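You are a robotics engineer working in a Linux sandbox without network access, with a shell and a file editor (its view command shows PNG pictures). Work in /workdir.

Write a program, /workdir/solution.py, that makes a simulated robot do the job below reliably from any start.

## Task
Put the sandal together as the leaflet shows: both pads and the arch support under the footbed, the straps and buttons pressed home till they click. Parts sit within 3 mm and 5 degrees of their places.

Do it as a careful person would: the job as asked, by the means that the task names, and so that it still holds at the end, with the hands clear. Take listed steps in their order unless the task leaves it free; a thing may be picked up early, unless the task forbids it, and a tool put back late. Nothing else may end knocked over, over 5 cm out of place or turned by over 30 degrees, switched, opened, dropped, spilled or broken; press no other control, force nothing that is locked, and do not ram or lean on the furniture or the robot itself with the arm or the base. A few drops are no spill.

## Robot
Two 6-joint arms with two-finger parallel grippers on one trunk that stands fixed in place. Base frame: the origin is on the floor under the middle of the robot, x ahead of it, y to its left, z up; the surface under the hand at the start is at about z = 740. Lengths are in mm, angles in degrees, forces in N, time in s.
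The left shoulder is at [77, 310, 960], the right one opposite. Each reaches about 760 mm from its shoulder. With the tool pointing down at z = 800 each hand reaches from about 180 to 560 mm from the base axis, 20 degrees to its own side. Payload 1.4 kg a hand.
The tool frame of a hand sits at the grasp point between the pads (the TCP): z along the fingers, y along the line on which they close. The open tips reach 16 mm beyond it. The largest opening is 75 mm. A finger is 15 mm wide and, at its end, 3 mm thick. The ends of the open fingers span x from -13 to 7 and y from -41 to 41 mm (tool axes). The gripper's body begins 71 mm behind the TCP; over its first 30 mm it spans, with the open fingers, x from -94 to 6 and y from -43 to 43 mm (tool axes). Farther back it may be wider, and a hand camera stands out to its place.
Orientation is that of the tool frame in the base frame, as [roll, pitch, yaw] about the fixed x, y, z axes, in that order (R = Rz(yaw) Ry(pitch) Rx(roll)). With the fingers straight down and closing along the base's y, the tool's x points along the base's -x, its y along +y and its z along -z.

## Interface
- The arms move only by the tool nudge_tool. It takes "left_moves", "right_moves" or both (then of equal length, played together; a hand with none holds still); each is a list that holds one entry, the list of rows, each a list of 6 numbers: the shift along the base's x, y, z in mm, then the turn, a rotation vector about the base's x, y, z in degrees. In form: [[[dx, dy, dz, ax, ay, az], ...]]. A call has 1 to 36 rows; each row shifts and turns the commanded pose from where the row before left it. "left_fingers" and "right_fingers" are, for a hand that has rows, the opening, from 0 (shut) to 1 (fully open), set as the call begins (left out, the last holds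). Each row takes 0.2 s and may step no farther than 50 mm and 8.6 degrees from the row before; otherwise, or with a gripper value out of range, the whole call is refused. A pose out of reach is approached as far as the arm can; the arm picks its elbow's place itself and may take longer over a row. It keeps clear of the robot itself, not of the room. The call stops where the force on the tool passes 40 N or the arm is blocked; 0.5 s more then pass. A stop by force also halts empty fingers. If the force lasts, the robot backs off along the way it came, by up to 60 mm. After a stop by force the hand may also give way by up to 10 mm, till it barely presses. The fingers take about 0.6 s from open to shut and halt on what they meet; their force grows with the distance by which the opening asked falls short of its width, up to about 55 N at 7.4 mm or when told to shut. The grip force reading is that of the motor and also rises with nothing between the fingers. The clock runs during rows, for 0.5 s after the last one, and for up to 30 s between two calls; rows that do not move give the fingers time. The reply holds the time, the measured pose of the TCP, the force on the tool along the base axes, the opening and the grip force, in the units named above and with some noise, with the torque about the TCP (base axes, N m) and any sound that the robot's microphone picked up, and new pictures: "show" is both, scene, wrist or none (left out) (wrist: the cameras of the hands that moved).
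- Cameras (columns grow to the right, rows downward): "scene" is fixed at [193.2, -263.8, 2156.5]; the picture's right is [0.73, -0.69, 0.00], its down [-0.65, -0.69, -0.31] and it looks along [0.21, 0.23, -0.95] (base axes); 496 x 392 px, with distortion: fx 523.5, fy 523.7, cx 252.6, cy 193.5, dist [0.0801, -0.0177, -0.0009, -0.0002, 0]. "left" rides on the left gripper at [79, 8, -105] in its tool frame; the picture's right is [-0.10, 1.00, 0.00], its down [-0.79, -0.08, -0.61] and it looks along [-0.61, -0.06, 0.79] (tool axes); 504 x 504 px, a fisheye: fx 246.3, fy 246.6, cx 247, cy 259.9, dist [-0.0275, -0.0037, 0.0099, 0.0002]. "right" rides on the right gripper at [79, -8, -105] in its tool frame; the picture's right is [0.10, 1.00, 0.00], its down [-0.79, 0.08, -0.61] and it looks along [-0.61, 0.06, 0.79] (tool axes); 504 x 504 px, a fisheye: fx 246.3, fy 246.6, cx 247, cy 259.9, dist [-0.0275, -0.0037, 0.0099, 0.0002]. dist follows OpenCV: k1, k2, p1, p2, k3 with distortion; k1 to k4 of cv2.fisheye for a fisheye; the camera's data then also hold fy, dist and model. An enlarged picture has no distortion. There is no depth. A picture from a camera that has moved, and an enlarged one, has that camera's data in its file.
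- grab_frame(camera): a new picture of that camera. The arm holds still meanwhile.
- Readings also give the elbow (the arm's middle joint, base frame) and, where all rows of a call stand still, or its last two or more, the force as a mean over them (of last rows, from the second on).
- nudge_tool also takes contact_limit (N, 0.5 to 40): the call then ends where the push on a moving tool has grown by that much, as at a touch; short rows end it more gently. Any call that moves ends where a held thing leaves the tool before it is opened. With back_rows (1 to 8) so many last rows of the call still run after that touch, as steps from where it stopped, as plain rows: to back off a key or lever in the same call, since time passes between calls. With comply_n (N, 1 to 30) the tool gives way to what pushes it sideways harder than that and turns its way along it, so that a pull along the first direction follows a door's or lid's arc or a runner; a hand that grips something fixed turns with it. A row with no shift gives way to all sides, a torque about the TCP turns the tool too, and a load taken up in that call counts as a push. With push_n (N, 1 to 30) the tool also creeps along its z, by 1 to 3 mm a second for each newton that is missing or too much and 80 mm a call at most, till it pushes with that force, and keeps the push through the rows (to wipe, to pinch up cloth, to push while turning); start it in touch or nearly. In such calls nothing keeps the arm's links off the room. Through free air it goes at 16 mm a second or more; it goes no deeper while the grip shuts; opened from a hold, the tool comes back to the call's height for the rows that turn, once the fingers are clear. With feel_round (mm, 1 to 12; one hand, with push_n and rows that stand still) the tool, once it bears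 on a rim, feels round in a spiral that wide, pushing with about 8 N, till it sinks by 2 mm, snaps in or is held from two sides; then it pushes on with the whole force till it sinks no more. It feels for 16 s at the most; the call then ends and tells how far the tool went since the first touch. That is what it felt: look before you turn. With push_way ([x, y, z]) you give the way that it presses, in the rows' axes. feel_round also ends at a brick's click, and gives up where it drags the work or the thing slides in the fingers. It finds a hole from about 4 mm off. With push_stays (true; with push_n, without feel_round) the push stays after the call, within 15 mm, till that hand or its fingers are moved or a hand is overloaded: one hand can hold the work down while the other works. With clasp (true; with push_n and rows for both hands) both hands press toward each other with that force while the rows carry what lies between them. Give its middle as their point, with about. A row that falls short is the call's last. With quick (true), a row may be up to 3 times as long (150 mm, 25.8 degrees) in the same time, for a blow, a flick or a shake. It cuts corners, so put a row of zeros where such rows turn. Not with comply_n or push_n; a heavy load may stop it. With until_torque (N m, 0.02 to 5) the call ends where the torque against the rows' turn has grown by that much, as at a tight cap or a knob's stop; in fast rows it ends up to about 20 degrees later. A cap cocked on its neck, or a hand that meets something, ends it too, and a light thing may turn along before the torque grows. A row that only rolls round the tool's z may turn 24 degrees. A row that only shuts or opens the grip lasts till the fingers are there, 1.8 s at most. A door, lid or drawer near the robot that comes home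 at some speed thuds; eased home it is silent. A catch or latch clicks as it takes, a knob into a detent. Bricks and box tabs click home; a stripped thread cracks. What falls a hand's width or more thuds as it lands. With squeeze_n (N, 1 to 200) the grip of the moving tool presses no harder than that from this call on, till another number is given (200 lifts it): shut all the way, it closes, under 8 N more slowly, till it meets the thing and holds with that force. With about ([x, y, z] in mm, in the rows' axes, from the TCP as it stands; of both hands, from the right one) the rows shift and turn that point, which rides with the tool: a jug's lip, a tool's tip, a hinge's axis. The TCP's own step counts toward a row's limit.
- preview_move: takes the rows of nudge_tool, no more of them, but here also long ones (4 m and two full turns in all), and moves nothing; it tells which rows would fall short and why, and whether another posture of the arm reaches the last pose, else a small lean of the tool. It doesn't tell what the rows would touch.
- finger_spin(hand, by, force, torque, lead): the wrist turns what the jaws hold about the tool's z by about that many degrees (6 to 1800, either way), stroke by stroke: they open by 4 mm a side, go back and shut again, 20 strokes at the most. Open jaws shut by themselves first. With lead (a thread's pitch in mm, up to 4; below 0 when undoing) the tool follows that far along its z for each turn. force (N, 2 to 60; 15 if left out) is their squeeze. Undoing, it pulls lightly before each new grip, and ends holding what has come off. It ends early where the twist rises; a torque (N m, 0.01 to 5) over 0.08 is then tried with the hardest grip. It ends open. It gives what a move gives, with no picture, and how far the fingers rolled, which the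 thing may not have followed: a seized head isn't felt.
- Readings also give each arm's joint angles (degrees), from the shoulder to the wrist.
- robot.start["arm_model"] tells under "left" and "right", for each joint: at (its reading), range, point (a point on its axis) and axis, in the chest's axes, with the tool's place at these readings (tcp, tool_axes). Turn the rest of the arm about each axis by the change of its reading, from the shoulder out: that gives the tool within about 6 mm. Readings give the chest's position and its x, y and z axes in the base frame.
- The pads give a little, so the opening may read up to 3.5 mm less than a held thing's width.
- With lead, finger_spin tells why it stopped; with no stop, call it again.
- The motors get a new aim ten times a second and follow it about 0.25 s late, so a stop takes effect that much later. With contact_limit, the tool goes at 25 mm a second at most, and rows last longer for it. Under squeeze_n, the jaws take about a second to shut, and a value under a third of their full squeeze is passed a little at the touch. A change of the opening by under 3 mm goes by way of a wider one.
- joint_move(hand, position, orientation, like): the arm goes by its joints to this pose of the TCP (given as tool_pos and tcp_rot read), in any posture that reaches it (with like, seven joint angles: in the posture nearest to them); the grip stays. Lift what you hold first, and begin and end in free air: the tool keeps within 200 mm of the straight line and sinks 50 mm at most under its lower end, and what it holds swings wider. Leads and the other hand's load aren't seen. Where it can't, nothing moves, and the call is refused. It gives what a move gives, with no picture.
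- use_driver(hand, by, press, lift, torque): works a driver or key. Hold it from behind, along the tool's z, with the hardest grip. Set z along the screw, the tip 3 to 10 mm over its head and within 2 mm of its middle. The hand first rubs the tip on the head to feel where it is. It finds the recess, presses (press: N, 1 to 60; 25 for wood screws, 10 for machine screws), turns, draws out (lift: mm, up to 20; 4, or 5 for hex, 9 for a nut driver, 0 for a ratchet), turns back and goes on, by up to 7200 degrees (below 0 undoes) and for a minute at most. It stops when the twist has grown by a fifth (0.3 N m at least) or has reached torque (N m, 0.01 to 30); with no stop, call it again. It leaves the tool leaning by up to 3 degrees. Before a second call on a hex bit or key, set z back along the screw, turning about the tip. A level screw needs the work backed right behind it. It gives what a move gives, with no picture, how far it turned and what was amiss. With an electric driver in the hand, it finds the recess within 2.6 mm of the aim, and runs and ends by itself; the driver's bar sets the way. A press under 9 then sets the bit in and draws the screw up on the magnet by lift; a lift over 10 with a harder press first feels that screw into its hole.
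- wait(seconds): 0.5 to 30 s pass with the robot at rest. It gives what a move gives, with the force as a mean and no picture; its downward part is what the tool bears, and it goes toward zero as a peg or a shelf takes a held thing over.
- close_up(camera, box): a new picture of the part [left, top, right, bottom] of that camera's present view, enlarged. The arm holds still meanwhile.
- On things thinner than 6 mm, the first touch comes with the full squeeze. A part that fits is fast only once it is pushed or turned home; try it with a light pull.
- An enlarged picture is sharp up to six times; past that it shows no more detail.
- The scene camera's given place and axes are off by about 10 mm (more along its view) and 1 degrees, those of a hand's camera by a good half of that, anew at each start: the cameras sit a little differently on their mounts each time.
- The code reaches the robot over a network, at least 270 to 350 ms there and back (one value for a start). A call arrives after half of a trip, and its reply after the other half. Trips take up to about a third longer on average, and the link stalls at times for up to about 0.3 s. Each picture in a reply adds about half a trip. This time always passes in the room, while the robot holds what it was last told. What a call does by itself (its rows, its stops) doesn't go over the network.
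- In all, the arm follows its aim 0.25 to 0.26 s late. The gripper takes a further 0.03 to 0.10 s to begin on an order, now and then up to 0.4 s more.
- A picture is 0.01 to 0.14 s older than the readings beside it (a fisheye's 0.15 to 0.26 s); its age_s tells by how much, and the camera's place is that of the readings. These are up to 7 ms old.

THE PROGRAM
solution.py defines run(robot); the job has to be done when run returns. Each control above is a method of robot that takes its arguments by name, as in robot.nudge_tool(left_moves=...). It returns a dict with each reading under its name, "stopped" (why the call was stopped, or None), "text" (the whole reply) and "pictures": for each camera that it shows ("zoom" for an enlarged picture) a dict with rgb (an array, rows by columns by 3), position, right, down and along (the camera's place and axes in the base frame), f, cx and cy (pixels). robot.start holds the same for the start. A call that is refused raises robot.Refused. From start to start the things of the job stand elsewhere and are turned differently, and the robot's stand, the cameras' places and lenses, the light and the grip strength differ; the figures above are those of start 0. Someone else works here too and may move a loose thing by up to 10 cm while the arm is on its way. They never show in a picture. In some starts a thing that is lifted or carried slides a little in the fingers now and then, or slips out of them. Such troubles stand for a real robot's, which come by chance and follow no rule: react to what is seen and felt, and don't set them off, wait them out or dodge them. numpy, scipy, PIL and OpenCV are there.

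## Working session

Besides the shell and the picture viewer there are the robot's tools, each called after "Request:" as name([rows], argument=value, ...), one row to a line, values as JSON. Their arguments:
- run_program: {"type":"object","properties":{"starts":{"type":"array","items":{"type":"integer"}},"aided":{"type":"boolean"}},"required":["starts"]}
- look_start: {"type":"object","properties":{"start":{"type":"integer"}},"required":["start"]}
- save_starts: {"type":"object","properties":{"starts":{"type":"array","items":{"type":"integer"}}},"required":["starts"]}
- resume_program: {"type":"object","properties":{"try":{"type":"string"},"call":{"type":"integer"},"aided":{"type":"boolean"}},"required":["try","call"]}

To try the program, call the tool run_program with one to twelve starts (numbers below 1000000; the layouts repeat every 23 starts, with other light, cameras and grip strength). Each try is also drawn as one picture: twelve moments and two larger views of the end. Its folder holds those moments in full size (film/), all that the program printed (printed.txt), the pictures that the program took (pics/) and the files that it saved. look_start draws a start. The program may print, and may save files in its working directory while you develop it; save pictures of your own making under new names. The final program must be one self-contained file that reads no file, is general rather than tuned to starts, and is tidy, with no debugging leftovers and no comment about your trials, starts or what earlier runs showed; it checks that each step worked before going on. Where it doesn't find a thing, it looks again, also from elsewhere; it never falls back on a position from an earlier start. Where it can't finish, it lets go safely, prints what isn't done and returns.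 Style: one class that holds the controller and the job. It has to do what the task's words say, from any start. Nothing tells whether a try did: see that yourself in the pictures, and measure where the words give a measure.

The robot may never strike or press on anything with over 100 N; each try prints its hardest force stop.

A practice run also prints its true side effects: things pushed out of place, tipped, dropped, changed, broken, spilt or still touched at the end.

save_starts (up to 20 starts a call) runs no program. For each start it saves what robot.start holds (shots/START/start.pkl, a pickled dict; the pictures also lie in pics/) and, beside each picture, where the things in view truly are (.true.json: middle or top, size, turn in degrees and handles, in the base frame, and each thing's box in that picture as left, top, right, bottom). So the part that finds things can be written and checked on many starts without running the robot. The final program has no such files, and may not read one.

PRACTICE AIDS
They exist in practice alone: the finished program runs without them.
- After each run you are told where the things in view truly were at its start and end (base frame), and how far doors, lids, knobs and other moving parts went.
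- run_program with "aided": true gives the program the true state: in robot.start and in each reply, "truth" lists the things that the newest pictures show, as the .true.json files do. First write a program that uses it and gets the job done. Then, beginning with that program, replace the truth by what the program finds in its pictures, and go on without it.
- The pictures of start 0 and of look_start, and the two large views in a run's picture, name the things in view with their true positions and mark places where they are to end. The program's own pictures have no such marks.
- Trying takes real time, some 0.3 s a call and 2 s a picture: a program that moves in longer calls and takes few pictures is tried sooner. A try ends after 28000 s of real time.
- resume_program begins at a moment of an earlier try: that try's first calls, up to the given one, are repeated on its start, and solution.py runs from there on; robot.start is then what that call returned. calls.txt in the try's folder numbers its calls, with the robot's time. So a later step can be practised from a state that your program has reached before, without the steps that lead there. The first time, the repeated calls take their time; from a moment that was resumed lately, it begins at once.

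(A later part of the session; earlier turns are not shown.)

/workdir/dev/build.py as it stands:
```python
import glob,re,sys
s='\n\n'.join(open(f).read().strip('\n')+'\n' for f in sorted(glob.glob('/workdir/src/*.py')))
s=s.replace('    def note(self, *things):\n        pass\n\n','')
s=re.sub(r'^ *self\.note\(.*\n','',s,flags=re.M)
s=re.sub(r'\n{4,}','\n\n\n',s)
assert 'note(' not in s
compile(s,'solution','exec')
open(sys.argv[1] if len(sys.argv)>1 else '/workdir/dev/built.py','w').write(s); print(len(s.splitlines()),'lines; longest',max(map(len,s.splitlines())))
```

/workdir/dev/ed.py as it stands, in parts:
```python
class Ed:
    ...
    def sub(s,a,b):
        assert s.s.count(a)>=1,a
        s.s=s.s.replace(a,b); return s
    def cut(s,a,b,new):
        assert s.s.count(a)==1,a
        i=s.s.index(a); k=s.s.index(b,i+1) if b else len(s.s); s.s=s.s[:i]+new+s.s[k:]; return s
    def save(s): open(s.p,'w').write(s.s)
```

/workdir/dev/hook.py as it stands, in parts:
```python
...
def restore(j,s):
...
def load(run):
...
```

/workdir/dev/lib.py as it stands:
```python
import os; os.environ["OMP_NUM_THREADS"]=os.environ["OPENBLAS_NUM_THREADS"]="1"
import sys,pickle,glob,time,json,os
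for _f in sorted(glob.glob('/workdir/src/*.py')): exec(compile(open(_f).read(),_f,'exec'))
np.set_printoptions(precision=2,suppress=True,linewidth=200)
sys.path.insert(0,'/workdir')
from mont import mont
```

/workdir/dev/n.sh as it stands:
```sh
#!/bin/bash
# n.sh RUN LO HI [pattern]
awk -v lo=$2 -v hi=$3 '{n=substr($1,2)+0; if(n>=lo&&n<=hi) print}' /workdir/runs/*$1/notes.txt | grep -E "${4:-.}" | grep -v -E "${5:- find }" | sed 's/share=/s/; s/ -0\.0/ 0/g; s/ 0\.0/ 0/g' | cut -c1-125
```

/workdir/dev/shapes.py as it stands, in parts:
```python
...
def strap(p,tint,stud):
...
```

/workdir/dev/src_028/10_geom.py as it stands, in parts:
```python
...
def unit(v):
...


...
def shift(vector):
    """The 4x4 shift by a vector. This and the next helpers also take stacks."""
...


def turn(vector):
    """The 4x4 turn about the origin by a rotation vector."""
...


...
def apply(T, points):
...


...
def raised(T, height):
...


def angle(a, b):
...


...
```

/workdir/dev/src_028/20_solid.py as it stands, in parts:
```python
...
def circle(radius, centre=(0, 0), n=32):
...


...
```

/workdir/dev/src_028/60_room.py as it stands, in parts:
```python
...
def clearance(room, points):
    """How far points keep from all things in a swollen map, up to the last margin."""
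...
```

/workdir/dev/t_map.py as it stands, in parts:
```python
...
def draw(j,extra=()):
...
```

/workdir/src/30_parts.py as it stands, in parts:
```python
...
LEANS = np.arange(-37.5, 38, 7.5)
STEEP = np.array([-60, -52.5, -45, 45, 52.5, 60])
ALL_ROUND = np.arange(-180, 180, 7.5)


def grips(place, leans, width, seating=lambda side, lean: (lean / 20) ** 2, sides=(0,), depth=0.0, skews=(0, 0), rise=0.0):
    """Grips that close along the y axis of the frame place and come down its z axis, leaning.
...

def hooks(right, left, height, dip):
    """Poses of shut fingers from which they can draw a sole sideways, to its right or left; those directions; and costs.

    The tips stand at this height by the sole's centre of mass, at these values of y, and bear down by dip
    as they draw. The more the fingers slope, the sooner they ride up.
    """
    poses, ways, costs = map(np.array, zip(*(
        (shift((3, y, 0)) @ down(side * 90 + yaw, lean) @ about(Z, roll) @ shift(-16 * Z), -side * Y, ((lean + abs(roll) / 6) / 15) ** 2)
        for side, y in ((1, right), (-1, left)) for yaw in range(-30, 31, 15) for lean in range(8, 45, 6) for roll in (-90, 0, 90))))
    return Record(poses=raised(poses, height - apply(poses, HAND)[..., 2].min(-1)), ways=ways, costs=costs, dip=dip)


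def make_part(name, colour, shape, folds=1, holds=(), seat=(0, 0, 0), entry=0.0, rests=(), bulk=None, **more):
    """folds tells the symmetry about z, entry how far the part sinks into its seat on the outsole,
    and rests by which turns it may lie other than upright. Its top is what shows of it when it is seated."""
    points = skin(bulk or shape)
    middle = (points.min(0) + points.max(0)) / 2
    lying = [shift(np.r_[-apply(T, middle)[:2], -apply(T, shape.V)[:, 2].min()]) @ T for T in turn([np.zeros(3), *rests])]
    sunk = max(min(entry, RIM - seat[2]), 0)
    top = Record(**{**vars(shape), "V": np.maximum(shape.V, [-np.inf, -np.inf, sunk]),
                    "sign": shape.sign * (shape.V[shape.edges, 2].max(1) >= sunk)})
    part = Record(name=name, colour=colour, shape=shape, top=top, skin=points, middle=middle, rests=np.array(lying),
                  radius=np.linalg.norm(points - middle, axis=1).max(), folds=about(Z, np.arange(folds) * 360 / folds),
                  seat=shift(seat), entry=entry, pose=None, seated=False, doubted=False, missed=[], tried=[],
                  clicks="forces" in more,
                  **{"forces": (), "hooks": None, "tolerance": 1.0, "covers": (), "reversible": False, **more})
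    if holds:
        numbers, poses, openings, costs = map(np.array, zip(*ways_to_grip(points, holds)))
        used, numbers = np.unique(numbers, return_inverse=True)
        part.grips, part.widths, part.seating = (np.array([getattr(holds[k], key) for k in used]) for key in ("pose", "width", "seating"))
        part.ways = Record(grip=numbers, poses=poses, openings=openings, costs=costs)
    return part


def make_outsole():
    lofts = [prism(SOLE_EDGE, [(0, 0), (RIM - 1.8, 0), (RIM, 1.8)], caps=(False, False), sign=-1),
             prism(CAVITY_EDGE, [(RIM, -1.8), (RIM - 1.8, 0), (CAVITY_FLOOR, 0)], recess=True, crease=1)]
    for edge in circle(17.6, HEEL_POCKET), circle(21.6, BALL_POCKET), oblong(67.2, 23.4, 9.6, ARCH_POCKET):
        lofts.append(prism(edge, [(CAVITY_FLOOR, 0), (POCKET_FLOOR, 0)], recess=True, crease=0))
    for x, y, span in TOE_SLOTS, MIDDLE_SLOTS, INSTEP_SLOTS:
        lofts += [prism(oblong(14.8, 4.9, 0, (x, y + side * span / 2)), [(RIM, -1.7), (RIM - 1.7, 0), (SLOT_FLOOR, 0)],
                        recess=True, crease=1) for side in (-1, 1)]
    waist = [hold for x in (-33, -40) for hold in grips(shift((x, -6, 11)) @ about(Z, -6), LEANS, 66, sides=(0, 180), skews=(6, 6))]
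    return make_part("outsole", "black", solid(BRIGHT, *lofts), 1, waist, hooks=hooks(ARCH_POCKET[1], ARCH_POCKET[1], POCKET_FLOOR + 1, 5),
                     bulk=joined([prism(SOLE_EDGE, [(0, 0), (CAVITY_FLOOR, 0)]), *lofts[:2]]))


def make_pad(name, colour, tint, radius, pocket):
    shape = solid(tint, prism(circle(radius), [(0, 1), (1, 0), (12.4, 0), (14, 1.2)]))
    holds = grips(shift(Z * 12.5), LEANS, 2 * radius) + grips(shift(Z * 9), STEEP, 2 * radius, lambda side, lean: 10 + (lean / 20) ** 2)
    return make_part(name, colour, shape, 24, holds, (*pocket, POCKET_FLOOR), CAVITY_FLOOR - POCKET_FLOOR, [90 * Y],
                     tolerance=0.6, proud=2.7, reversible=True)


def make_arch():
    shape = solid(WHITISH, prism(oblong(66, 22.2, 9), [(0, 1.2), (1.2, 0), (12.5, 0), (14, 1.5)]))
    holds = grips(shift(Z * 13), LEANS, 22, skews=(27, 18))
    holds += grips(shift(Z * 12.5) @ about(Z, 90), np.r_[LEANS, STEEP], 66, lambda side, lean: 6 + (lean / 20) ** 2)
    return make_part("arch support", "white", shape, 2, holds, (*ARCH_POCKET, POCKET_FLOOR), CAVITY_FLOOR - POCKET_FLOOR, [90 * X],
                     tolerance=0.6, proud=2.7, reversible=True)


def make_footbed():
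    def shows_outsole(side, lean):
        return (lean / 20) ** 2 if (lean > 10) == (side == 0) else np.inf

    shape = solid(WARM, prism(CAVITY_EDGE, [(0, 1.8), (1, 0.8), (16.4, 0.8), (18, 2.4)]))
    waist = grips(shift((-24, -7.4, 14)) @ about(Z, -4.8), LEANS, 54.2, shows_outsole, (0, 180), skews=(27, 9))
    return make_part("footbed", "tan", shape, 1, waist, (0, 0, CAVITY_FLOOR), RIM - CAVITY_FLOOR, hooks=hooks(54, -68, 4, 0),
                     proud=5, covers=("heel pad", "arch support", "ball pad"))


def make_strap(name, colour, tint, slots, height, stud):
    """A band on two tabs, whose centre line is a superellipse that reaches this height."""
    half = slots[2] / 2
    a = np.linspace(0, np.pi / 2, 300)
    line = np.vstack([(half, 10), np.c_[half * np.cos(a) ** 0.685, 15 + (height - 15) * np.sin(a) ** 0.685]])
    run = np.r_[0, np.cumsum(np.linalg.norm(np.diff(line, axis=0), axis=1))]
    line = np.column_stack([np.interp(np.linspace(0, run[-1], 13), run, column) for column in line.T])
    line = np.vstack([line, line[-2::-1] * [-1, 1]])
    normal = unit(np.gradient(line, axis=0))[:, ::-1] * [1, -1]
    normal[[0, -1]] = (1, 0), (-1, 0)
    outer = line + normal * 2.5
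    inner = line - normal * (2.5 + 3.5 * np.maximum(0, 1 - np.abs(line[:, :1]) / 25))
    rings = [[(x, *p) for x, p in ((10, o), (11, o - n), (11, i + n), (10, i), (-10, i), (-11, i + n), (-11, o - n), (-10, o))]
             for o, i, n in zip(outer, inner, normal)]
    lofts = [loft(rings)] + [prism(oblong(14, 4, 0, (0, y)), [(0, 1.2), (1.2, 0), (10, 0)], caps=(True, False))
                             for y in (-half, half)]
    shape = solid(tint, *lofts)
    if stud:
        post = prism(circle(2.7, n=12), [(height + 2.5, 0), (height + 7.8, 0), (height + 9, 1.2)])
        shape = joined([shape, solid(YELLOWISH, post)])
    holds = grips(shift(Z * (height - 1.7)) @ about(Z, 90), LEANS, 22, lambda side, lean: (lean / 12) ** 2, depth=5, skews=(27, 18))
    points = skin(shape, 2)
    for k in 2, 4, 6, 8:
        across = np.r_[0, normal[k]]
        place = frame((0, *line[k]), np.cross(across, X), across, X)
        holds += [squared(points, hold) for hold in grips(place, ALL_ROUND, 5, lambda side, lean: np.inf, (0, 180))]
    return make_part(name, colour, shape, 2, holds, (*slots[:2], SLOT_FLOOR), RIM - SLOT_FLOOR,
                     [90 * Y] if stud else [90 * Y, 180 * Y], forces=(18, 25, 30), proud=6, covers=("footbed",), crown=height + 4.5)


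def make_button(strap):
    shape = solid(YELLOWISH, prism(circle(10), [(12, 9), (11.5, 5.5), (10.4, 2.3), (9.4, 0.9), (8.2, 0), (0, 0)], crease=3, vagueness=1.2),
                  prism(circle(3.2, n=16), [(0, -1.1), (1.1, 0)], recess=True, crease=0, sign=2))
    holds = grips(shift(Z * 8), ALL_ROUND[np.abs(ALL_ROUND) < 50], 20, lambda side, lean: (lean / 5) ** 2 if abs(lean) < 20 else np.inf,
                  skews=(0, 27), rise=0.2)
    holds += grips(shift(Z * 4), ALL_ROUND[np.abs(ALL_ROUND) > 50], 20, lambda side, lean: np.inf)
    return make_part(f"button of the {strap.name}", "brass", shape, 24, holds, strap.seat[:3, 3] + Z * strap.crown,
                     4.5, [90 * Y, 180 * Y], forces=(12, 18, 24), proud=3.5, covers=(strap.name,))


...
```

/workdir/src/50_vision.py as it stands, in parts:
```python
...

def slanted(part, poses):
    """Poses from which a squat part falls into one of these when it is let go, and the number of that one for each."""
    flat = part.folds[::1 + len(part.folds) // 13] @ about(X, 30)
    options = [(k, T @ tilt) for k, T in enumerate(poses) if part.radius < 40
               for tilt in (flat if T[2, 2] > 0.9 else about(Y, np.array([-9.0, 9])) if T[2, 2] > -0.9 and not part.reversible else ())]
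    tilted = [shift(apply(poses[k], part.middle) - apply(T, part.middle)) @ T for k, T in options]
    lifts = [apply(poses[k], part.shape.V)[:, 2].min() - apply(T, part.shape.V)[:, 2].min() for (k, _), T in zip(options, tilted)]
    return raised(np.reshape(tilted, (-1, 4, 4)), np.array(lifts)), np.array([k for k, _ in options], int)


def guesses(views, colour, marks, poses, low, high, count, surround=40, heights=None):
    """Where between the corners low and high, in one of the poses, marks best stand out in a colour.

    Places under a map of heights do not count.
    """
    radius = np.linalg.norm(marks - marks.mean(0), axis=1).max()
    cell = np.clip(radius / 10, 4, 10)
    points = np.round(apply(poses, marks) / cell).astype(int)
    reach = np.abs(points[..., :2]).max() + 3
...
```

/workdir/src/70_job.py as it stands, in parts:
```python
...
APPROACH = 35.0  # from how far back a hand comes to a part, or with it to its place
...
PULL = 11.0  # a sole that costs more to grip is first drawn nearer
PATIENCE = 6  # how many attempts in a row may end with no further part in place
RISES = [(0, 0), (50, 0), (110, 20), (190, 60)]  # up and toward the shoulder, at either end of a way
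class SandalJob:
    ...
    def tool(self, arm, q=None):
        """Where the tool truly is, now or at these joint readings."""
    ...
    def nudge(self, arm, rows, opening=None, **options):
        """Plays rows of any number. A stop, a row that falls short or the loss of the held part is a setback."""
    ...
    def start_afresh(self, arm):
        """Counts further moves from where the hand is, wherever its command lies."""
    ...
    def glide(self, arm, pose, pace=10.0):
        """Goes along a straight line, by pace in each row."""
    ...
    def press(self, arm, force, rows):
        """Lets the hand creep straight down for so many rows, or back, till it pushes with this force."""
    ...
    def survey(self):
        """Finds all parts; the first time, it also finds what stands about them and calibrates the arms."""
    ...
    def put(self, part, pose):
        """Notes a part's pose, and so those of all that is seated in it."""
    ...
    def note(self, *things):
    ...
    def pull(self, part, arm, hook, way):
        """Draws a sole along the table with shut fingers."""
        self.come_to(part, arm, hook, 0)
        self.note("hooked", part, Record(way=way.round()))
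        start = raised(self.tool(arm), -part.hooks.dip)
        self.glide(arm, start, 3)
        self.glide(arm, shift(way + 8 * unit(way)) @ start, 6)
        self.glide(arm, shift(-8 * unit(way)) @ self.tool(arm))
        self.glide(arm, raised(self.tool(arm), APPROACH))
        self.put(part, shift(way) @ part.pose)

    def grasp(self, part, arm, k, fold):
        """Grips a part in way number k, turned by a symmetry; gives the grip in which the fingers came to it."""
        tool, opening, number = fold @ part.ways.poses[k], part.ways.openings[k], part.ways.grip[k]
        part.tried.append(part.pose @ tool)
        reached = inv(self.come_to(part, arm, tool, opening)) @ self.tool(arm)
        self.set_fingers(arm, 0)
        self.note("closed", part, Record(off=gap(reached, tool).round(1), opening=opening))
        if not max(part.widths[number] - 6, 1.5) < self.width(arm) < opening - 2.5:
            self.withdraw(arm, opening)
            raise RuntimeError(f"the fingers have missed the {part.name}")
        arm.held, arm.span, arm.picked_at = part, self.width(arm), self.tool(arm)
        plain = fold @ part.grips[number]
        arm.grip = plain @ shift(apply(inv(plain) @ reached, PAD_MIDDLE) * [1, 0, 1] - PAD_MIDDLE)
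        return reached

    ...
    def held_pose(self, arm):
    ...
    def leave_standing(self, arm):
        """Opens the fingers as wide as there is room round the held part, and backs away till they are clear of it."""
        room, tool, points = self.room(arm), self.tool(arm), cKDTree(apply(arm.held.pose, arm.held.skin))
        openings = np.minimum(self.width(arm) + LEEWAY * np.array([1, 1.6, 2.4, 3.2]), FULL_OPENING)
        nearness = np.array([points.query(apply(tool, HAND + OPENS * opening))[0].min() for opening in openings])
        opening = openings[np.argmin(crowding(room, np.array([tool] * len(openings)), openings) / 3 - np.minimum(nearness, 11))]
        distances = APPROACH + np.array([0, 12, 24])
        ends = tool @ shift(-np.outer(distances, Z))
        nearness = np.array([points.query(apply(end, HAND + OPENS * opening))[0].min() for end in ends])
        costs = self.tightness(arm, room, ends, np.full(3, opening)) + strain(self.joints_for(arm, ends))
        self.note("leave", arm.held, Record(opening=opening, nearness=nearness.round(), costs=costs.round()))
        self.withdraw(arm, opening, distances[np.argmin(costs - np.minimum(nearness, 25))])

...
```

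```bash
cd /workdir; dev/n.sh 028_start242 305 364; python dev/t_c.py 028_start242 326 364 | grep -E "press|glide" | cut -c1-220; python dev/t_g.py 028_start242:332,341,353,357;  dev/n.sh 028_start242 405 470 ball
```

```text
#305 arch touch [0.7 -0.4 1.2 -0.2 -0.1 0] F[-4 3 12]
#307 arch aim [-1.7 2.7 -0.8 0.4 0.5 -0.1] s0.74
#307 arch entered [1.4 -0.1 2.6 -0.5 -0.3 0.3] F[-4 3 12]
#313 arch align  s0.84
#313 arch align  s0.89
#313 arch check  off=0.75 s1.00
#317 ball locate d[1.6 -0.3 1.2 1.1 -0.7 0.8] tilt 0 s1.00
#317 ball plan  hand=0 k=10 cost=3.52 ease=0.00 skew=0.00
#320 ball pregrasp d[-2.6 2.3 -0.3 -0.8 0.9 0] tilt 1 s0.96
#324 ball closed w 40.2 off=[-0.7 -0.9 -0.3 -0.   0.2  0.2] opening=51.97
#326 ball grip [0.2 0.2 -1.0 -0.1 -0.9 -0.3] s0.97
#326 ball place  place=0 goals=1 cost=3.52
#330 ball grip [-0.2 0 -0.3 -0.1 1.0 -0.1] s0.94
#330 ball aim [-0.8 -0.2 0.3 0.4 0.3 -0.2] s0.74
#333 ball grip [-0.3 0.1 0.2 -0.1 0.1 -0.1] s0.90
#333 ball aim [0.4 -0.1 1.5 0.6 0 0.2] s0.59
#338 ball ready [0.5 -0.7 9.8 0.1 -0.1 -0.1] F[1 -0 3]
#339 ball touch [-0.2 -0.7 -0.4 0.1 0 -0.1] F[-4 4 13]
#341 ball aim [-0.8 0.2 -1.8 0.5 0.4 0] s0.59
#341 ball entered [1.0 -1.0 2.8 0 0.1 -44.9] F[-4 4 13]
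#345 ball grip [-0.1 0 0.1 -0.1 0 -0.1] s0.83
#345 ball aim [0.2 1.2 -0.5 0.6 0.3 0.2] s0.59
#350 ball ready [0.3 -0.2 9.6 0.1 0 -0.1] F[1 0 3]
#351 ball touch [1.5 0.6 4.9 0.2 -0.2 0.6] F[-10 8 10]
#353 ball aim [0.6 0.4 -1.2 0.5 0.3 0.3] s0.49
#353 ball entered [1.1 1.4 5.6 0.1 0.2 -44.5] F[-10 8 10]
#357 ball grip [0.0 0.1 0.2 -0.1 -0.4 -0.4] s0.90
#357 ball aim [-1.3 0.2 -0.4 0.5 0.4 -0.1] s0.56
#362 ball ready [0.0 0.6 9.3 0.2 0 -0.1] F[0 1 3]
     #363 stopped in row 7 (left hand): the force on the tool passed its limit at 40 N (the readings are from after the stop)
#364 ball place  place=43 goals=0 cost=0.00
339 bring/seat/press l 7 [0 0 0 0 0 0] {'push_n': 8, 'push_way': [0, 0, -1]} -> [494 -94 765] J [42 60 0 68 15 87 -5] q [-42 60 54 29 3 5] F [-4 4 13] w 40.2
342 seat/glide/drive l 5 [-0 0 26 0 0 -0] {} -> [496 -95 778] J [42 59 0 68 16 87 -5] q [-42 59 54 30 3 5] F [1 0 -4] w 40.2
351 bring/seat/press l 7 [0 0 0 0 0 0] {'push_n': 8, 'push_way': [0, 0, -1]} -> [496 -91 768] J [41 60 0 68 15 87 -5] q [-41 60 55 29 3 5] F [-10 8 10] w 40.2
354 seat/glide/drive l 3 [-1 1 21 0 0 -0] {} -> [496 -92 779] J [41 59 0 68 16 87 -5] q [-41 59 55 30 3 5] F [1 -1 -6] w 40.2
363 bring/seat/press l 7 [0 0 0 0 0 0] {'push_n': 8, 'push_way': [0, 0, -1]} -> [495 -94 767] J [41 60 0 68 15 86 -6] q [-41 60 54 29 4 6] F [-2 2 1] w 40.2
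#421 ball locate d[3.4 4.4 -5.6 -15.1 -10.0 -2.3] tilt 0 s0.99
#421 ball plan  hand=1 k=9 cost=3.63 ease=0.00 skew=0.00
#425 ball pregrasp d[-1.4 1.8 -3.0 -0.8 0.3 -0.3] tilt 1 s0.99
#429 ball closed w 40.8 off=[ 0.2  0.7  0.5  0.2  0.1 -0. ] opening=51.97
#431 ball grip [-0.6 0.2 0.5 -0.1 0.5 -0.2] s1.00
#431 ball place  place=0 goals=1 cost=2.25
#435 ball grip [-0.1 0 0.2 0.1 0.1 -0.1] s0.98
#435 ball aim [-3.3 0.3 -0.6 -0.7 0.6 0.3] s0.90
#438 ball grip [0.1 0 -0.1 0 -0.2 0] s0.96
#438 ball aim [-2.7 0.3 0.3 -0.8 0.3 0.4] s0.84
#440 ball ready [0.2 0.5 9.5 0.2 -0.1 0] F[1 -0 4]
#441 ball touch [-0.4 0.3 -1.5 0.2 0 -0.1] F[-5 -4 15]
#443 ball aim [-3.2 0.3 -1.4 -0.8 0.5 0.2] s0.80
#443 ball entered [0.0 0.2 0.1 0.2 -0.2 0.1] F[-5 -4 15]
#449 ball align  s0.82
#449 ball align  s0.76
#449 ball check  off=0.64 s1.00
```

View /workdir/pics/a.png

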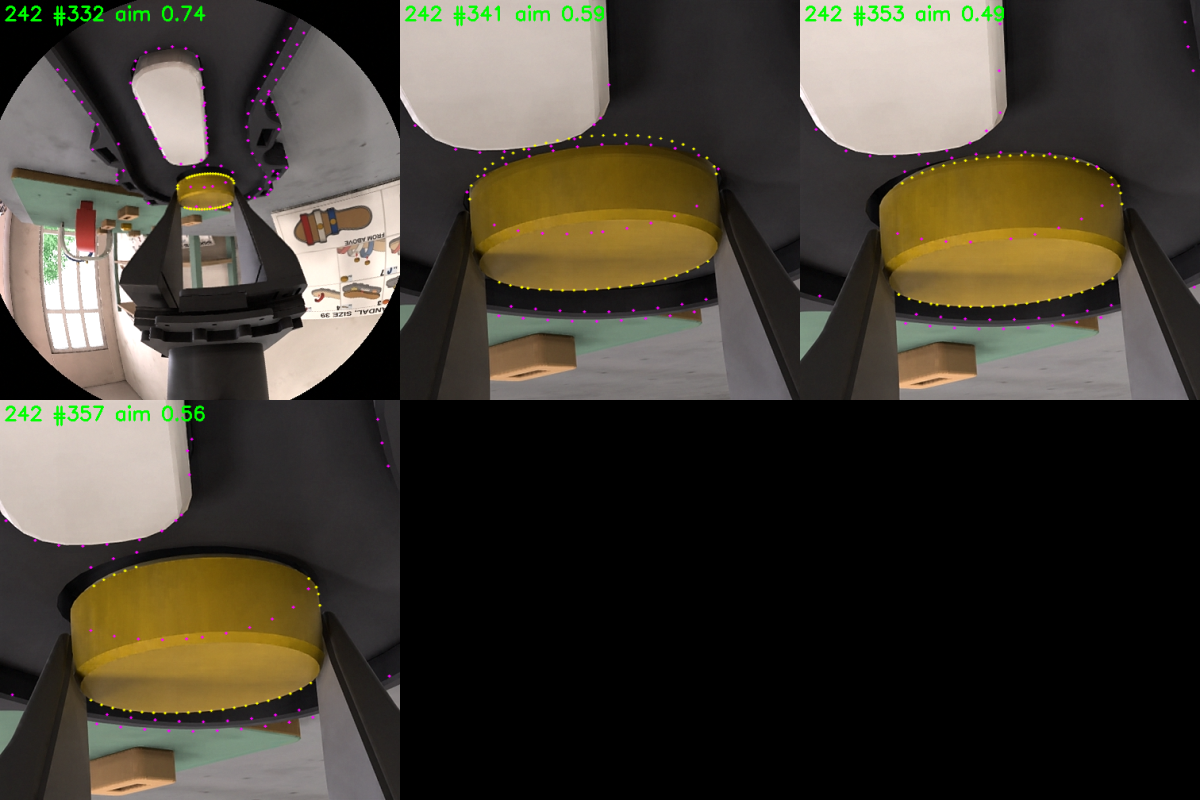

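```bash
cd /workdir; cat > dev/t_seat.py <<'E'
exec(open('/workdir/dev/hook.py').read())
import re
rows=[]
for d in sorted(sum([glob.glob('/workdir/runs/'+g) for g in sys.argv[1:]],[])):
    if not os.path.exists(d+'/log.pkl'): continue
    j,log=load(os.path.basename(d)); cur=None
    for e in log:
        if e['kind'] in('aim','touch','entered','check','place','pushed'):
            restore(j,e['state']); arm=next((a for a in j.arms if a.held),None); f=e['found']
            if e['kind']=='place': cur=None
            if e['kind']=='aim': share=f['share']
            if e['kind']=='touch':
                T=j.tool(arm)
                if cur is None: cur=dict(run=d[-3:],call=e['call'],part=e['part'],hand=arm.hand[0],lean=angle(T[:3,2],-Z)*-np.sign(T[2,0]),t=[]); rows.append(cur)
                cur['t'].append('%.2f:%.1f'%(share,gap(j.held_pose(arm),f['pose'])[2]))
            if e['kind']=='entered' and cur: cur['t'][-1]+='/%.1f'%gap(j.held_pose(arm),f['pose'])[2]
            if e['kind']=='check' and cur: cur['t'].append('=%.1f'%f['off']); cur=None
for name in 'heel','arch','ball','foot','toe','midd','inst','butt':
    print(name,' | '.join('%s%s %.0f %s'%(r['run'],r['hand'],r['lean'],' '.join(r['t'])) for r in sorted(rows,key=lambda r:r['lean']) if r['part'].startswith(name)))
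E
python dev/t_seat.py "028*"
```

```text
heel 240r -8 0.80:-1.4/-0.8 =1.5 | 234l -6 0.83:1.1/2.0 =6.7 | 239r -1 0.76:2.6/3.6 0.66:-1.5/-0.6 =0.6 | 250l -1 0.88:2.0/3.3 0.84:1.9/3.6 0.84:-2.6/-0.8 =1.1 | 242l -0 0.86:-0.7/0.2 =0.7 | 231r 0 0.90:-1.5/0.4 =0.7 | 232r 0 0.78:2.6/5.1 0.75:2.5/4.5 0.73:0.9/-0.5 =0.8 | 230l 39 0.58:1.3/2.8 0.58:1.2/2.6 =0.7
arch 232r 1 0.49:0.4/2.2 =0.7 | 231r 1 0.78:-2.7/-1.3 =1.1 | 240r 15 0.67:-0.3/1.4 =0.9 | 230l 15 0.74:-1.1/0.2 =0.8 | 250l 22 0.73:-0.8/0.9 =0.7 | 242l 22 0.74:2.9/3.7 0.70:1.2/2.6 =0.8 | 239r 30 0.68:0.3/1.9 =1.1
ball 230r -11 0.86:-0.4/1.6 =0.6 | 240r -7 0.89:-1.5/-0.4 =0.7 | 231r -3 0.86:4.6/5.5 0.84:3.3/1.6 =0.9 | 232r -1 0.78:-2.9/-0.9 =0.7 | 250l 30 0.71:-0.6/1.1 =1.1 | 242r 30 0.84:-1.5/0.1 =0.6 | 239l 30 0.74:-0.1/1.8 =0.5 | 242l 37 0.59:-0.4/2.8 0.59:4.9/5.6
foot 231r -7 0.87:-1.2/-0.0 =1.6 | 242l 15 0.97:0.1/0.9 =1.0 | 250l 15 0.94:-1.0/-0.4 =1.5 | 230l 16 0.78:0.6/1.9 =1.6 | 240r 22 0.85:0.5/0.4 =1.2 | 232r 30 0.76:0.9/1.0 =1.3 | 239r 38 0.81:0.3/1.5 =2.1
toe 250r 0 0.69:2.5/2.8 =0.5 | 231r 1 0.73:0.0/0.3 =1.2 | 240r 15 0.69:0.6/0.0 =1.3 | 242r 15 0.71:-0.7/-0.5 =0.5 | 239r 26 0.76:7.8/7.7 0.61:-4.2 =1.1
midd 250r 0 0.44:-1.8 =0.6 | 231r 1 0.80:-2.5 =1.9 | 240r 1 0.68:2.6/3.4 =0.4 | 242r 8 0.70:-3.5 =1.1 | 239r 8 0.74:-3.2 =0.7
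inst 240r 0 0.73:0.8/1.2 =0.4 | 242r 8 0.72:-2.3 =0.6 | 250r 8 0.74:-2.6 =0.7 | 239r 31 0.76:-2.6 =1.1
butt 240r -3 0.78:6.3/7.4 0.75:6.9/7.3 0.80:6.6/7.4 0.80:6.5/7.4 =0.6 | 240r -3 0.82:6.6/7.5 0.82:6.9/7.8 0.78:7.2/7.5 0.81:6.9/7.7 | 240r -3 0.77:6.5/7.4 0.80:6.8/7.6 0.83:6.0/7.6 0.82:6.9/7.7 =0.2 | 242r -3 0.78:-1.3 =0.7 | 242r -3 0.79:-1.3 =0.9 | 240r -3 0.75:6.5/7.6 0.79:6.0/7.4 0.82:6.9/7.7 0.83:7.0/7.8 =0.3 | 239r -2 0.78:-3.0 =0.6 | 240r -2 0.82:6.8/7.5 0.82:7.3/7.5 0.78:7.2/7.7 0.84:7.2/7.6 =0.2 | 239r -2 0.84:-2.0 =0.8 | 240r -1 0.75:6.6/7.7 0.75:6.5/7.7 0.76:6.8/7.8 0.75:6.8/7.7 =0.2
```

```bash
cd /workdir; cat > /tmp/e1.py <<'E'
exec(open('/workdir/dev/ed.py').read())
e=Ed('src/50_vision.py')
e.cut('def slanted(part, poses):','def guesses(views','''def slanted(part, poses):
    """Poses from which a part falls into one of these resting poses when it is let go, and the number of that one for each."""
    tilts = [(k, tilt) for k, T in enumerate(poses) for tilt in part.slants.get(round(T[2, 2]), ())]
    ends, tilts = np.array([k for k, _ in tilts], int), np.reshape([tilt for _, tilt in tilts], (-1, 3))
    tilted = poses[ends] @ shift(part.middle) @ turn(tilts) @ shift(-part.middle)
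    return raised(tilted, apply(poses[ends], part.shape.V)[..., 2].min(-1) - apply(tilted, part.shape.V)[..., 2].min(-1)), ends


''')
e.save()
e=Ed('src/30_parts.py')
e.sub('''ALL_ROUND = np.arange(-180, 180, 7.5)
''','''ALL_ROUND = np.arange(-180, 180, 7.5)
ANY_SLANT = np.c_[circle(30, n=12), np.zeros(12)]
''')
e.sub('''    and rests by which turns it may lie other than upright. Its top is what shows of it when it is seated."""''','''    and rests by which turns it may lie other than upright. Its top is what shows of it when it is seated.
    slants are the turns from which it falls upright (1) or onto its side (0) by itself."""''')
e.sub('''"covers": (), "reversible": False,''','''"covers": (), "reversible": False, "slants": {},''')
e.sub('''[90 * Y],
                     tolerance=0.6, proud=2.7, reversible=True)''','''[90 * Y],
                     tolerance=0.6, proud=3, reversible=True, slants={1: ANY_SLANT})''')
e.sub('''[90 * X],
                     tolerance=0.6, proud=2.7, reversible=True)''','''[90 * X],
                     tolerance=0.6, proud=3, reversible=True, slants={1: [30 * X, -30 * X]})''')
e.sub('''covers=("footbed",), crown=height + 4.5)''','''covers=("footbed",), crown=height + 4.5,
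                     slants={0: [35 * Y, -35 * Y]})''')
e.sub('''proud=3.5, covers=(strap.name,))''','''proud=3.5, covers=(strap.name,),
                     slants={1: ANY_SLANT, 0: [9 * Y, -9 * Y]})''')
e.sub('''def hooks(right, left, height, dip):''','''def hooks(right, left, height, bearing):''')
e.sub('''at these values of y, and bear down by dip
    as they draw.''','''at these values of y; bearing tells whether
    they bear down as they draw.''')
e.sub("costs=costs, dip=dip)","costs=costs, bearing=bearing)")
e.sub("POCKET_FLOOR + 1, 5)","POCKET_FLOOR + 3, True)").sub("hooks(54, -68, 4, 0)","hooks(54, -68, 4, False)")
e.sub('''    holds = grips(shift(Z * 12.5), LEANS, 2 * radius) +''','''    holds = grips(shift(Z * 12.5), LEANS, 2 * radius, lambda side, lean: (lean / (14 if lean > 0 else 20)) ** 2) +''')
e.sub('''** 2) + grips(shift(Z * 9), STEEP''','''** 2)
    holds += grips(shift(Z * 9), STEEP''')
e.save()
e=Ed('src/70_job.py')
e.cut('''        self.note("hooked"''','''    def grasp(''','''        self.note("hooked", part, Record(way=way.round()))
        pushing = {"push_n": 4, "push_way": [0, 0, -1]} if part.hooks.bearing else {}
        if pushing:
            self.press(arm, 4, 6)
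        end = self.tool(arm)[:3, 3] + way + 8 * unit(way)
        for _ in range(2):
            left = (end - self.tool(arm)[:3, 3]) @ unit(way)
            if left > 6:
                self.nudge(arm, np.tile(np.r_[5 * unit(way), 0, 0, 0], (round(left / 5), 1)), **pushing)
        self.start_afresh(arm)
        self.glide(arm, shift(Z * 6 - 12 * unit(way)) @ self.tool(arm))
        self.glide(arm, raised(self.tool(arm), APPROACH))
        self.put(part, shift(way) @ part.pose)
        self.survey()

''')
e.cut('''        nearness = np.array([points.query(apply(tool, HAND''','''        distances = APPROACH +''','''        hands = apply(tool, HAND + OPENS * openings[:, None, None])
        opening = openings[np.argmax(np.minimum(points.query(hands)[0].min(-1), 11) + 3 * np.minimum(clearance(room, hands).min(-1), 4))]
''')
e.sub("nearness = np.array([points.query(apply(end, HAND + OPENS * opening))[0].min() for end in ends])","nearness = points.query(apply(ends, HAND + OPENS * opening))[0].min(-1)")
e.sub("PATIENCE = 6","PATIENCE = 7")
e.save()
E
python /tmp/e1.py; python dev/t_pl.py 028_start230:toe,foot 028_start240:toe
```

```text
028_start230 458
 toe strap at [682 -390 766] tilt 179 cost 58.3 ease 2.0 right way 0.2 w 6.4 pad [-0 49 23] lean 45 q [-17 68 40 27 -18 -10] 1.8s
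    -> [570 12 766] tilt 180  lean 45 q [38 57 59 36 37 60]
   toe strap at [570 12 766] tilt 180 cost 42.4 ease 0.2 left way 0.2 w 6.1 pad [0 49 23] lean 38 q [-35 59 55 29 -5 -3] 0.9s
      -> [442 348 773] tilt 125  lean 18 q [-6 56 60 81 -9 24]
     toe strap at [442 348 773] tilt 125 cost 39.3 ease 0.1 left way 0.1 w 6.0 pad [0 49 23] lean 35 q [20 34 98 24 26 38] 0.8s
        -> [442 252 760] tilt 90  lean 0 q [-3 53 63 65 0 21]
       toe strap at [442 252 760] tilt 90 cost 29.9 ease 0.1 left way 4.7 w 11.1 pad [-0 49 23] lean 53 q [1 30 124 -8 42 43] 1.4s
          -> [458 348 775] tilt 0  lean 45 q [28 44 103 6 37 -93]
         toe strap at [458 348 775] tilt 0 cost 6.4 ease 0.0 left way 0.0 w 22.0 pad [0 2 44] lean 30 q [5 27 103 23 -13 -23] 0.9s
028_start230 428
 footbed at [587 294 759] tilt 0 cost 9.6 ease 5.7 left way 7.8 w 54.2 pad [-24 -7 14] lean 18 q [4 61 46 68 17 101] 0.5s
    -> [449 -6 768] tilt 0 arrived lean 15 q [-35 55 55 65 14 67]
028_start240 184
 toe strap at [308 -552 751] tilt 90 cost 30.1 ease 0.2 right way 1.4 w 8.3 pad [-0 37 43] lean 45 q [-40 28 124 -3 35 49] 2.4s
    -> [522 92 775] tilt 0  lean 75 q [55 74 59 -27 38 -89]
   toe strap at [522 92 775] tilt 0 cost 11.3 ease 1.6 right way 0.0 w 22.0 pad [0 3 44] lean 38 q [38 62 41 37 -16 -16] 1.6s
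      -> [433 -322 786] tilt 0 arrived lean 38 q [-13 23 108 25 -34 -52]
```

```bash
cd /workdir; python dev/build.py && python -m pyflakes dev/built.py 2>&1 | head; cat solution.py
```

```text
1933 lines; longest 152
python3.13: No module named pyflakes
exec(open('/workdir/dev/hook.py').read())
def run(robot):
    j=Dev(robot)
    try: j.run()
    finally: j.dump()
```

Request:
run_program(starts=[253,254,255,257,259,263,271,273], aided=true)

```text
start 253: the program ran to its end; ended at 2218 s after 926 calls; force stops 0; side effects: none; picture: runs/029_start253/film.png
truly, at the start (base frame, mm): sandal outsole middle [620.0, -55.0, 749.0], turned -93.0 degrees; heel pad middle [669.0, 268.0, 756.0], turned -96.0 degrees; ball pad middle [475.0, 54.0, 747.0], turned -180.0 degrees; arch support middle [499.0, 393.0, 756.0], turned -149.0 degrees; footbed middle [591.0, 300.0, 758.0], turned -93.0 degrees; instep strap middle [492.0, -323.0, 792.0], turned -166.0 degrees; middle strap middle [475.0, -85.0, 776.0], turned 164.0 degrees; toe strap middle [695.0, -385.0, 766.0], turned -178.0 degrees; strap button middle [483.0, -243.0, 755.0], turned 9.0 degrees; strap button middle [458.0, -178.0, 746.0], turned -131.0 degrees; strap board middle [530.0, -357.0, 750.0], turned -92.0 degrees; footbed board middle [536.0, 305.0, 744.0], turned -95.0 degrees
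truly, at the end (base frame, mm): sandal outsole middle [433.0, -7.0, 749.0], turned -75.0 degrees; footbed middle [434.0, -8.0, 761.0], turned -75.0 degrees; instep strap middle [425.0, -5.0, 792.0], turned -75.0 degrees; middle strap middle [443.0, -46.0, 785.0], turned 106.0 degrees; toe strap middle [458.0, -88.0, 776.0], turned 106.0 degrees; strap button middle [443.0, -46.0, 822.0], turned -48.0 degrees; strap button middle [425.0, -5.0, 836.0], turned 136.0 degrees; footbed board middle [520.0, 307.0, 744.0], turned -94.0 degrees; strap board middle [530.0, -357.0, 750.0], turned -92.0 degrees
Setback: the footbed does not get any nearer to its place.
The sandal is put together.

start 254: the program ran to its end; ended at 945 s after 403 calls; force stops 0; side effects: none; picture: runs/029_start254/film.png
truly, at the start (base frame, mm): sandal outsole middle [542.0, -188.0, 749.0], turned -102.0 degrees; heel pad middle [270.0, -112.0, 747.0], turned -152.0 degrees; ball pad middle [319.0, 10.0, 756.0], turned -40.0 degrees; arch support middle [404.0, -99.0, 747.0], turned 15.0 degrees; footbed middle [368.0, 226.0, 758.0], turned -5.0 degrees; instep strap middle [442.0, -660.0, 757.0], turned 118.0 degrees; middle strap middle [367.0, -549.0, 785.0], turned -2.0 degrees; toe strap middle [293.0, -242.0, 766.0], turned 137.0 degrees; strap button middle [262.0, -544.0, 755.0], turned 29.0 degrees; strap button middle [221.0, -572.0, 746.0], turned -179.0 degrees; strap board middle [395.0, -517.0, 750.0], turned -88.0 degrees; footbed board middle [444.0, 126.0, 744.0], turned -84.0 degrees
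truly, at the end (base frame, mm): sandal outsole middle [479.0, -227.0, 749.0], turned -105.0 degrees; ball pad middle [464.0, -283.0, 753.0], turned -131.0 degrees; arch support middle [475.0, -209.0, 753.0], turned 75.0 degrees; footbed middle [479.0, -226.0, 761.0], turned -105.0 degrees; instep strap middle [473.0, -221.0, 792.0], turned 75.0 degrees; middle strap middle [468.0, -265.0, 785.0], turned 75.0 degrees; toe strap middle [459.0, -308.0, 776.0], turned 75.0 degrees; strap button middle [473.0, -221.0, 836.0], turned -39.0 degrees; strap button middle [468.0, -265.0, 822.0], turned 88.0 degrees; strap board middle [395.0, -517.0, 750.0], turned -88.0 degrees; footbed board middle [444.0, 126.0, 744.0], turned -84.0 degrees
The sandal is put together.

start 255: the program ran to its end; ended at 1205 s after 486 calls; force stops 0; side effects: none; picture: runs/029_start255/film.png
truly, at the start (base frame, mm): sandal outsole middle [596.0, -181.0, 749.0], turned 89.0 degrees; heel pad middle [328.0, 105.0, 747.0], turned -107.0 degrees; ball pad middle [418.0, -162.0, 747.0], turned 119.0 degrees; arch support middle [486.0, 276.0, 753.0], turned 92.0 degrees; footbed middle [530.0, 96.0, 758.0], turned 162.0 degrees; instep strap middle [344.0, -347.0, 783.0], turned -101.0 degrees; middle strap middle [331.0, -243.0, 776.0], turned -8.0 degrees; toe strap middle [683.0, -422.0, 766.0], turned 136.0 degrees; strap button middle [400.0, -241.0, 746.0], turned 159.0 degrees; strap button middle [521.0, -355.0, 746.0], turned 3.0 degrees; footbed board middle [529.0, 118.0, 744.0], turned -87.0 degrees; strap board middle [497.0, -535.0, 750.0], turned -93.0 degrees
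truly, at the end (base frame, mm): sandal outsole middle [526.0, -165.0, 749.0], turned -73.0 degrees; footbed middle [526.0, -166.0, 761.0], turned -74.0 degrees; instep strap middle [518.0, -164.0, 792.0], turned -74.0 degrees; middle strap middle [537.0, -204.0, 785.0], turned -73.0 degrees; toe strap middle [552.0, -245.0, 776.0], turned 107.0 degrees; strap button middle [537.0, -204.0, 822.0], turned -56.0 degrees; strap button middle [518.0, -164.0, 836.0], turned -148.0 degrees; strap board middle [497.0, -535.0, 750.0], turned -93.0 degrees; footbed board middle [529.0, 118.0, 744.0], turned -87.0 degrees
Setback: the button of the middle strap is not where it was seen.
The sandal is put together.

start 257: the program ran to its end; ended at 1018 s after 435 calls; force stops 0; side effects: none; picture: runs/029_start257/film.png
truly, at the start (base frame, mm): sandal outsole middle [463.0, -162.0, 749.0], turned -12.0 degrees; heel pad middle [429.0, 2.0, 747.0], turned 74.0 degrees; ball pad middle [390.0, 355.0, 754.0], turned 42.0 degrees; arch support middle [318.0, 111.0, 756.0], turned 96.0 degrees; footbed middle [499.0, 234.0, 758.0], turned -86.0 degrees; instep strap middle [258.0, -226.0, 783.0], turned -147.0 degrees; middle strap middle [310.0, -381.0, 760.0], turned -30.0 degrees; toe strap middle [523.0, -492.0, 771.0], turned -17.0 degrees; strap button middle [291.0, -544.0, 755.0], turned 178.0 degrees; strap button middle [424.0, -487.0, 755.0], turned -58.0 degrees; strap board middle [388.0, -412.0, 750.0], turned -90.0 degrees; footbed board middle [388.0, 208.0, 744.0], turned -90.0 degrees
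truly, at the end (base frame, mm): sandal outsole middle [378.0, -120.0, 749.0], turned -14.0 degrees; footbed middle [377.0, -120.0, 761.0], turned -14.0 degrees; instep strap middle [372.0, -126.0, 792.0], turned -14.0 degrees; middle strap middle [416.0, -130.0, 785.0], turned -14.0 degrees; toe strap middle [460.0, -138.0, 776.0], turned -14.0 degrees; strap button middle [372.0, -126.0, 836.0], turned -168.0 degrees; strap button middle [416.0, -130.0, 822.0], turned -72.0 degrees; footbed board middle [388.0, 208.0, 744.0], turned -90.0 degrees; strap board middle [388.0, -412.0, 750.0], turned -90.0 degrees
Setback: the outsole is not where it was seen.
The sandal is put together.

start 259: the program ran to its end; ended at 872 s after 376 calls; force stops 0; side effects: none; picture: runs/029_start259/film.png
truly, at the start (base frame, mm): sandal outsole middle [451.0, 15.0, 749.0], turned 2.0 degrees; heel pad middle [464.0, 212.0, 754.0], turned -36.0 degrees; ball pad middle [374.0, 242.0, 756.0], turned -12.0 degrees; arch support middle [544.0, 235.0, 747.0], turned -101.0 degrees; footbed middle [503.0, 426.0, 758.0], turned -179.0 degrees; instep strap middle [600.0, -452.0, 751.0], turned 90.0 degrees; middle strap middle [518.0, -143.0, 780.0], turned -74.0 degrees; toe strap middle [387.0, -408.0, 771.0], turned 99.0 degrees; strap button middle [260.0, -248.0, 755.0], turned 180.0 degrees; strap button middle [327.0, -103.0, 746.0], turned -134.0 degrees; strap board middle [388.0, -262.0, 750.0], turned -90.0 degrees; footbed board middle [388.0, 358.0, 744.0], turned -90.0 degrees
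truly, at the end (base frame, mm): sandal outsole middle [379.0, 38.0, 749.0], turned 150.0 degrees; footbed middle [379.0, 38.0, 761.0], turned 150.0 degrees; instep strap middle [387.0, 43.0, 792.0], turned 150.0 degrees; middle strap middle [345.0, 59.0, 785.0], turned -30.0 degrees; toe strap middle [306.0, 78.0, 776.0], turned 150.0 degrees; strap button middle [345.0, 59.0, 822.0], turned 106.0 degrees; strap button middle [387.0, 43.0, 836.0], turned -63.0 degrees; strap board middle [388.0, -262.0, 750.0], turned -90.0 degrees; footbed board middle [388.0, 358.0, 744.0], turned -90.0 degrees
The sandal is put together.

start 263: the program ran to its end; ended at 1588 s after 680 calls; force stops 0; side effects: none; picture: runs/029_start263/film.png
truly, at the start (base frame, mm): sandal outsole middle [386.0, -260.0, 749.0], turned -42.0 degrees; heel pad middle [433.0, -66.0, 756.0], turned -162.0 degrees; ball pad middle [424.0, 55.0, 756.0], turned 10.0 degrees; arch support middle [563.0, -237.0, 747.0], turned -171.0 degrees; footbed middle [627.0, -49.0, 758.0], turned 95.0 degrees; instep strap middle [114.0, -503.0, 792.0], turned -136.0 degrees; middle strap middle [291.0, -80.0, 776.0], turned 126.0 degrees; toe strap middle [326.0, -550.0, 751.0], turned -29.0 degrees; strap button middle [284.0, -361.0, 746.0], turned 39.0 degrees; strap button middle [187.0, -192.0, 746.0], turned -41.0 degrees; strap board middle [116.0, -427.0, 750.0], turned -132.0 degrees; sandal leaflet middle [579.0, -489.0, 873.0], turned -134.0 degrees; footbed board middle [542.0, 13.0, 744.0], turned -138.0 degrees
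truly, at the end (base frame, mm): sandal outsole middle [386.0, -260.0, 749.0], turned -42.0 degrees; footbed middle [386.0, -260.0, 761.0], turned -42.0 degrees; instep strap middle [378.0, -263.0, 792.0], turned -42.0 degrees; middle strap middle [415.0, -287.0, 785.0], turned 138.0 degrees; toe strap middle [450.0, -314.0, 776.0], turned -42.0 degrees; strap button middle [415.0, -287.0, 822.0], turned 95.0 degrees; strap button middle [378.0, -263.0, 836.0], turned 34.0 degrees; strap board middle [116.0, -427.0, 750.0], turned -132.0 degrees; sandal leaflet middle [579.0, -489.0, 873.0], turned -134.0 degrees
Setback: the toe strap is not where it was seen.
Setback: the button of the instep strap does not lie in the hand as it should.
The sandal is put together.

start 271: the program ran to its end; ended at 1419 s after 576 calls; force stops 0; side effects: none; picture: runs/029_start271/film.png
truly, at the start (base frame, mm): sandal outsole middle [585.0, 0.0, 749.0], turned -89.0 degrees; heel pad middle [386.0, 519.0, 747.0], turned -80.0 degrees; ball pad middle [409.0, 163.0, 756.0], turned -22.0 degrees; arch support middle [502.0, 414.0, 756.0], turned -29.0 degrees; footbed middle [620.0, 291.0, 758.0], turned 86.0 degrees; instep strap middle [635.0, -291.0, 758.0], turned 175.0 degrees; middle strap middle [477.0, -180.0, 780.0], turned 164.0 degrees; toe strap middle [439.0, -450.0, 771.0], turned -108.0 degrees; strap button middle [417.0, -69.0, 746.0], turned 2.0 degrees; strap button middle [340.0, -242.0, 751.0], turned 69.0 degrees; footbed board middle [482.0, 298.0, 744.0], turned -89.0 degrees; strap board middle [482.0, -309.0, 750.0], turned -95.0 degrees
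truly, at the end (base frame, mm): sandal outsole middle [422.0, -16.0, 749.0], turned -106.0 degrees; footbed middle [422.0, -15.0, 761.0], turned -106.0 degrees; instep strap middle [416.0, -10.0, 792.0], turned 74.0 degrees; middle strap middle [410.0, -54.0, 785.0], turned 74.0 degrees; toe strap middle [401.0, -97.0, 776.0], turned -106.0 degrees; strap button middle [416.0, -10.0, 836.0], turned 29.0 degrees; strap button middle [410.0, -54.0, 822.0], turned -95.0 degrees; footbed board middle [480.0, 298.0, 744.0], turned -88.0 degrees; strap board middle [482.0, -309.0, 750.0], turned -95.0 degrees
Setback: the button of the instep strap is not where it was seen.
The sandal is put together.

start 273: the program ran to its end; ended at 1803 s after 694 calls; force stops 0; side effects: none; picture: runs/029_start273/film.png
truly, at the start (base frame, mm): sandal outsole middle [446.0, -59.0, 749.0], turned -78.0 degrees; heel pad middle [288.0, -27.0, 747.0], turned -165.0 degrees; ball pad middle [446.0, 306.0, 756.0], turned 116.0 degrees; arch support middle [474.0, 227.0, 751.0], turned 96.0 degrees; footbed middle [345.0, 303.0, 758.0], turned 93.0 degrees; instep strap middle [255.0, -410.0, 792.0], turned -36.0 degrees; middle strap middle [506.0, -272.0, 776.0], turned 166.0 degrees; toe strap middle [268.0, -236.0, 771.0], turned -39.0 degrees; strap button middle [485.0, -392.0, 751.0], turned 127.0 degrees; strap button middle [190.0, -383.0, 751.0], turned -17.0 degrees; strap board middle [338.0, -362.0, 750.0], turned -90.0 degrees; footbed board middle [320.0, 303.0, 744.0], turned -90.0 degrees; sandal leaflet middle [660.0, -33.0, 873.0], turned -87.0 degrees
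truly, at the end (base frame, mm): sandal outsole middle [446.0, -59.0, 749.0], turned -78.0 degrees; footbed middle [447.0, -60.0, 761.0], turned -78.0 degrees; instep strap middle [438.0, -57.0, 792.0], turned -78.0 degrees; middle strap middle [454.0, -99.0, 785.0], turned 102.0 degrees; toe strap middle [466.0, -141.0, 776.0], turned -78.0 degrees; strap button middle [438.0, -57.0, 836.0], turned 87.0 degrees; strap button middle [454.0, -99.0, 822.0], turned 46.0 degrees; footbed board middle [319.0, 303.0, 744.0], turned -90.0 degrees; strap board middle [334.0, -361.0, 750.0], turned -90.0 degrees
Setback: no hand reaches the button of the middle strap.
Setback: no hand reaches the button of the middle strap.
Setback: the button of the middle strap does not lie in the hand as it should.
Setback: the fingers have missed the button of the instep strap.
Setback: the fingers have missed the button of the instep strap.
The sandal is put together.
```

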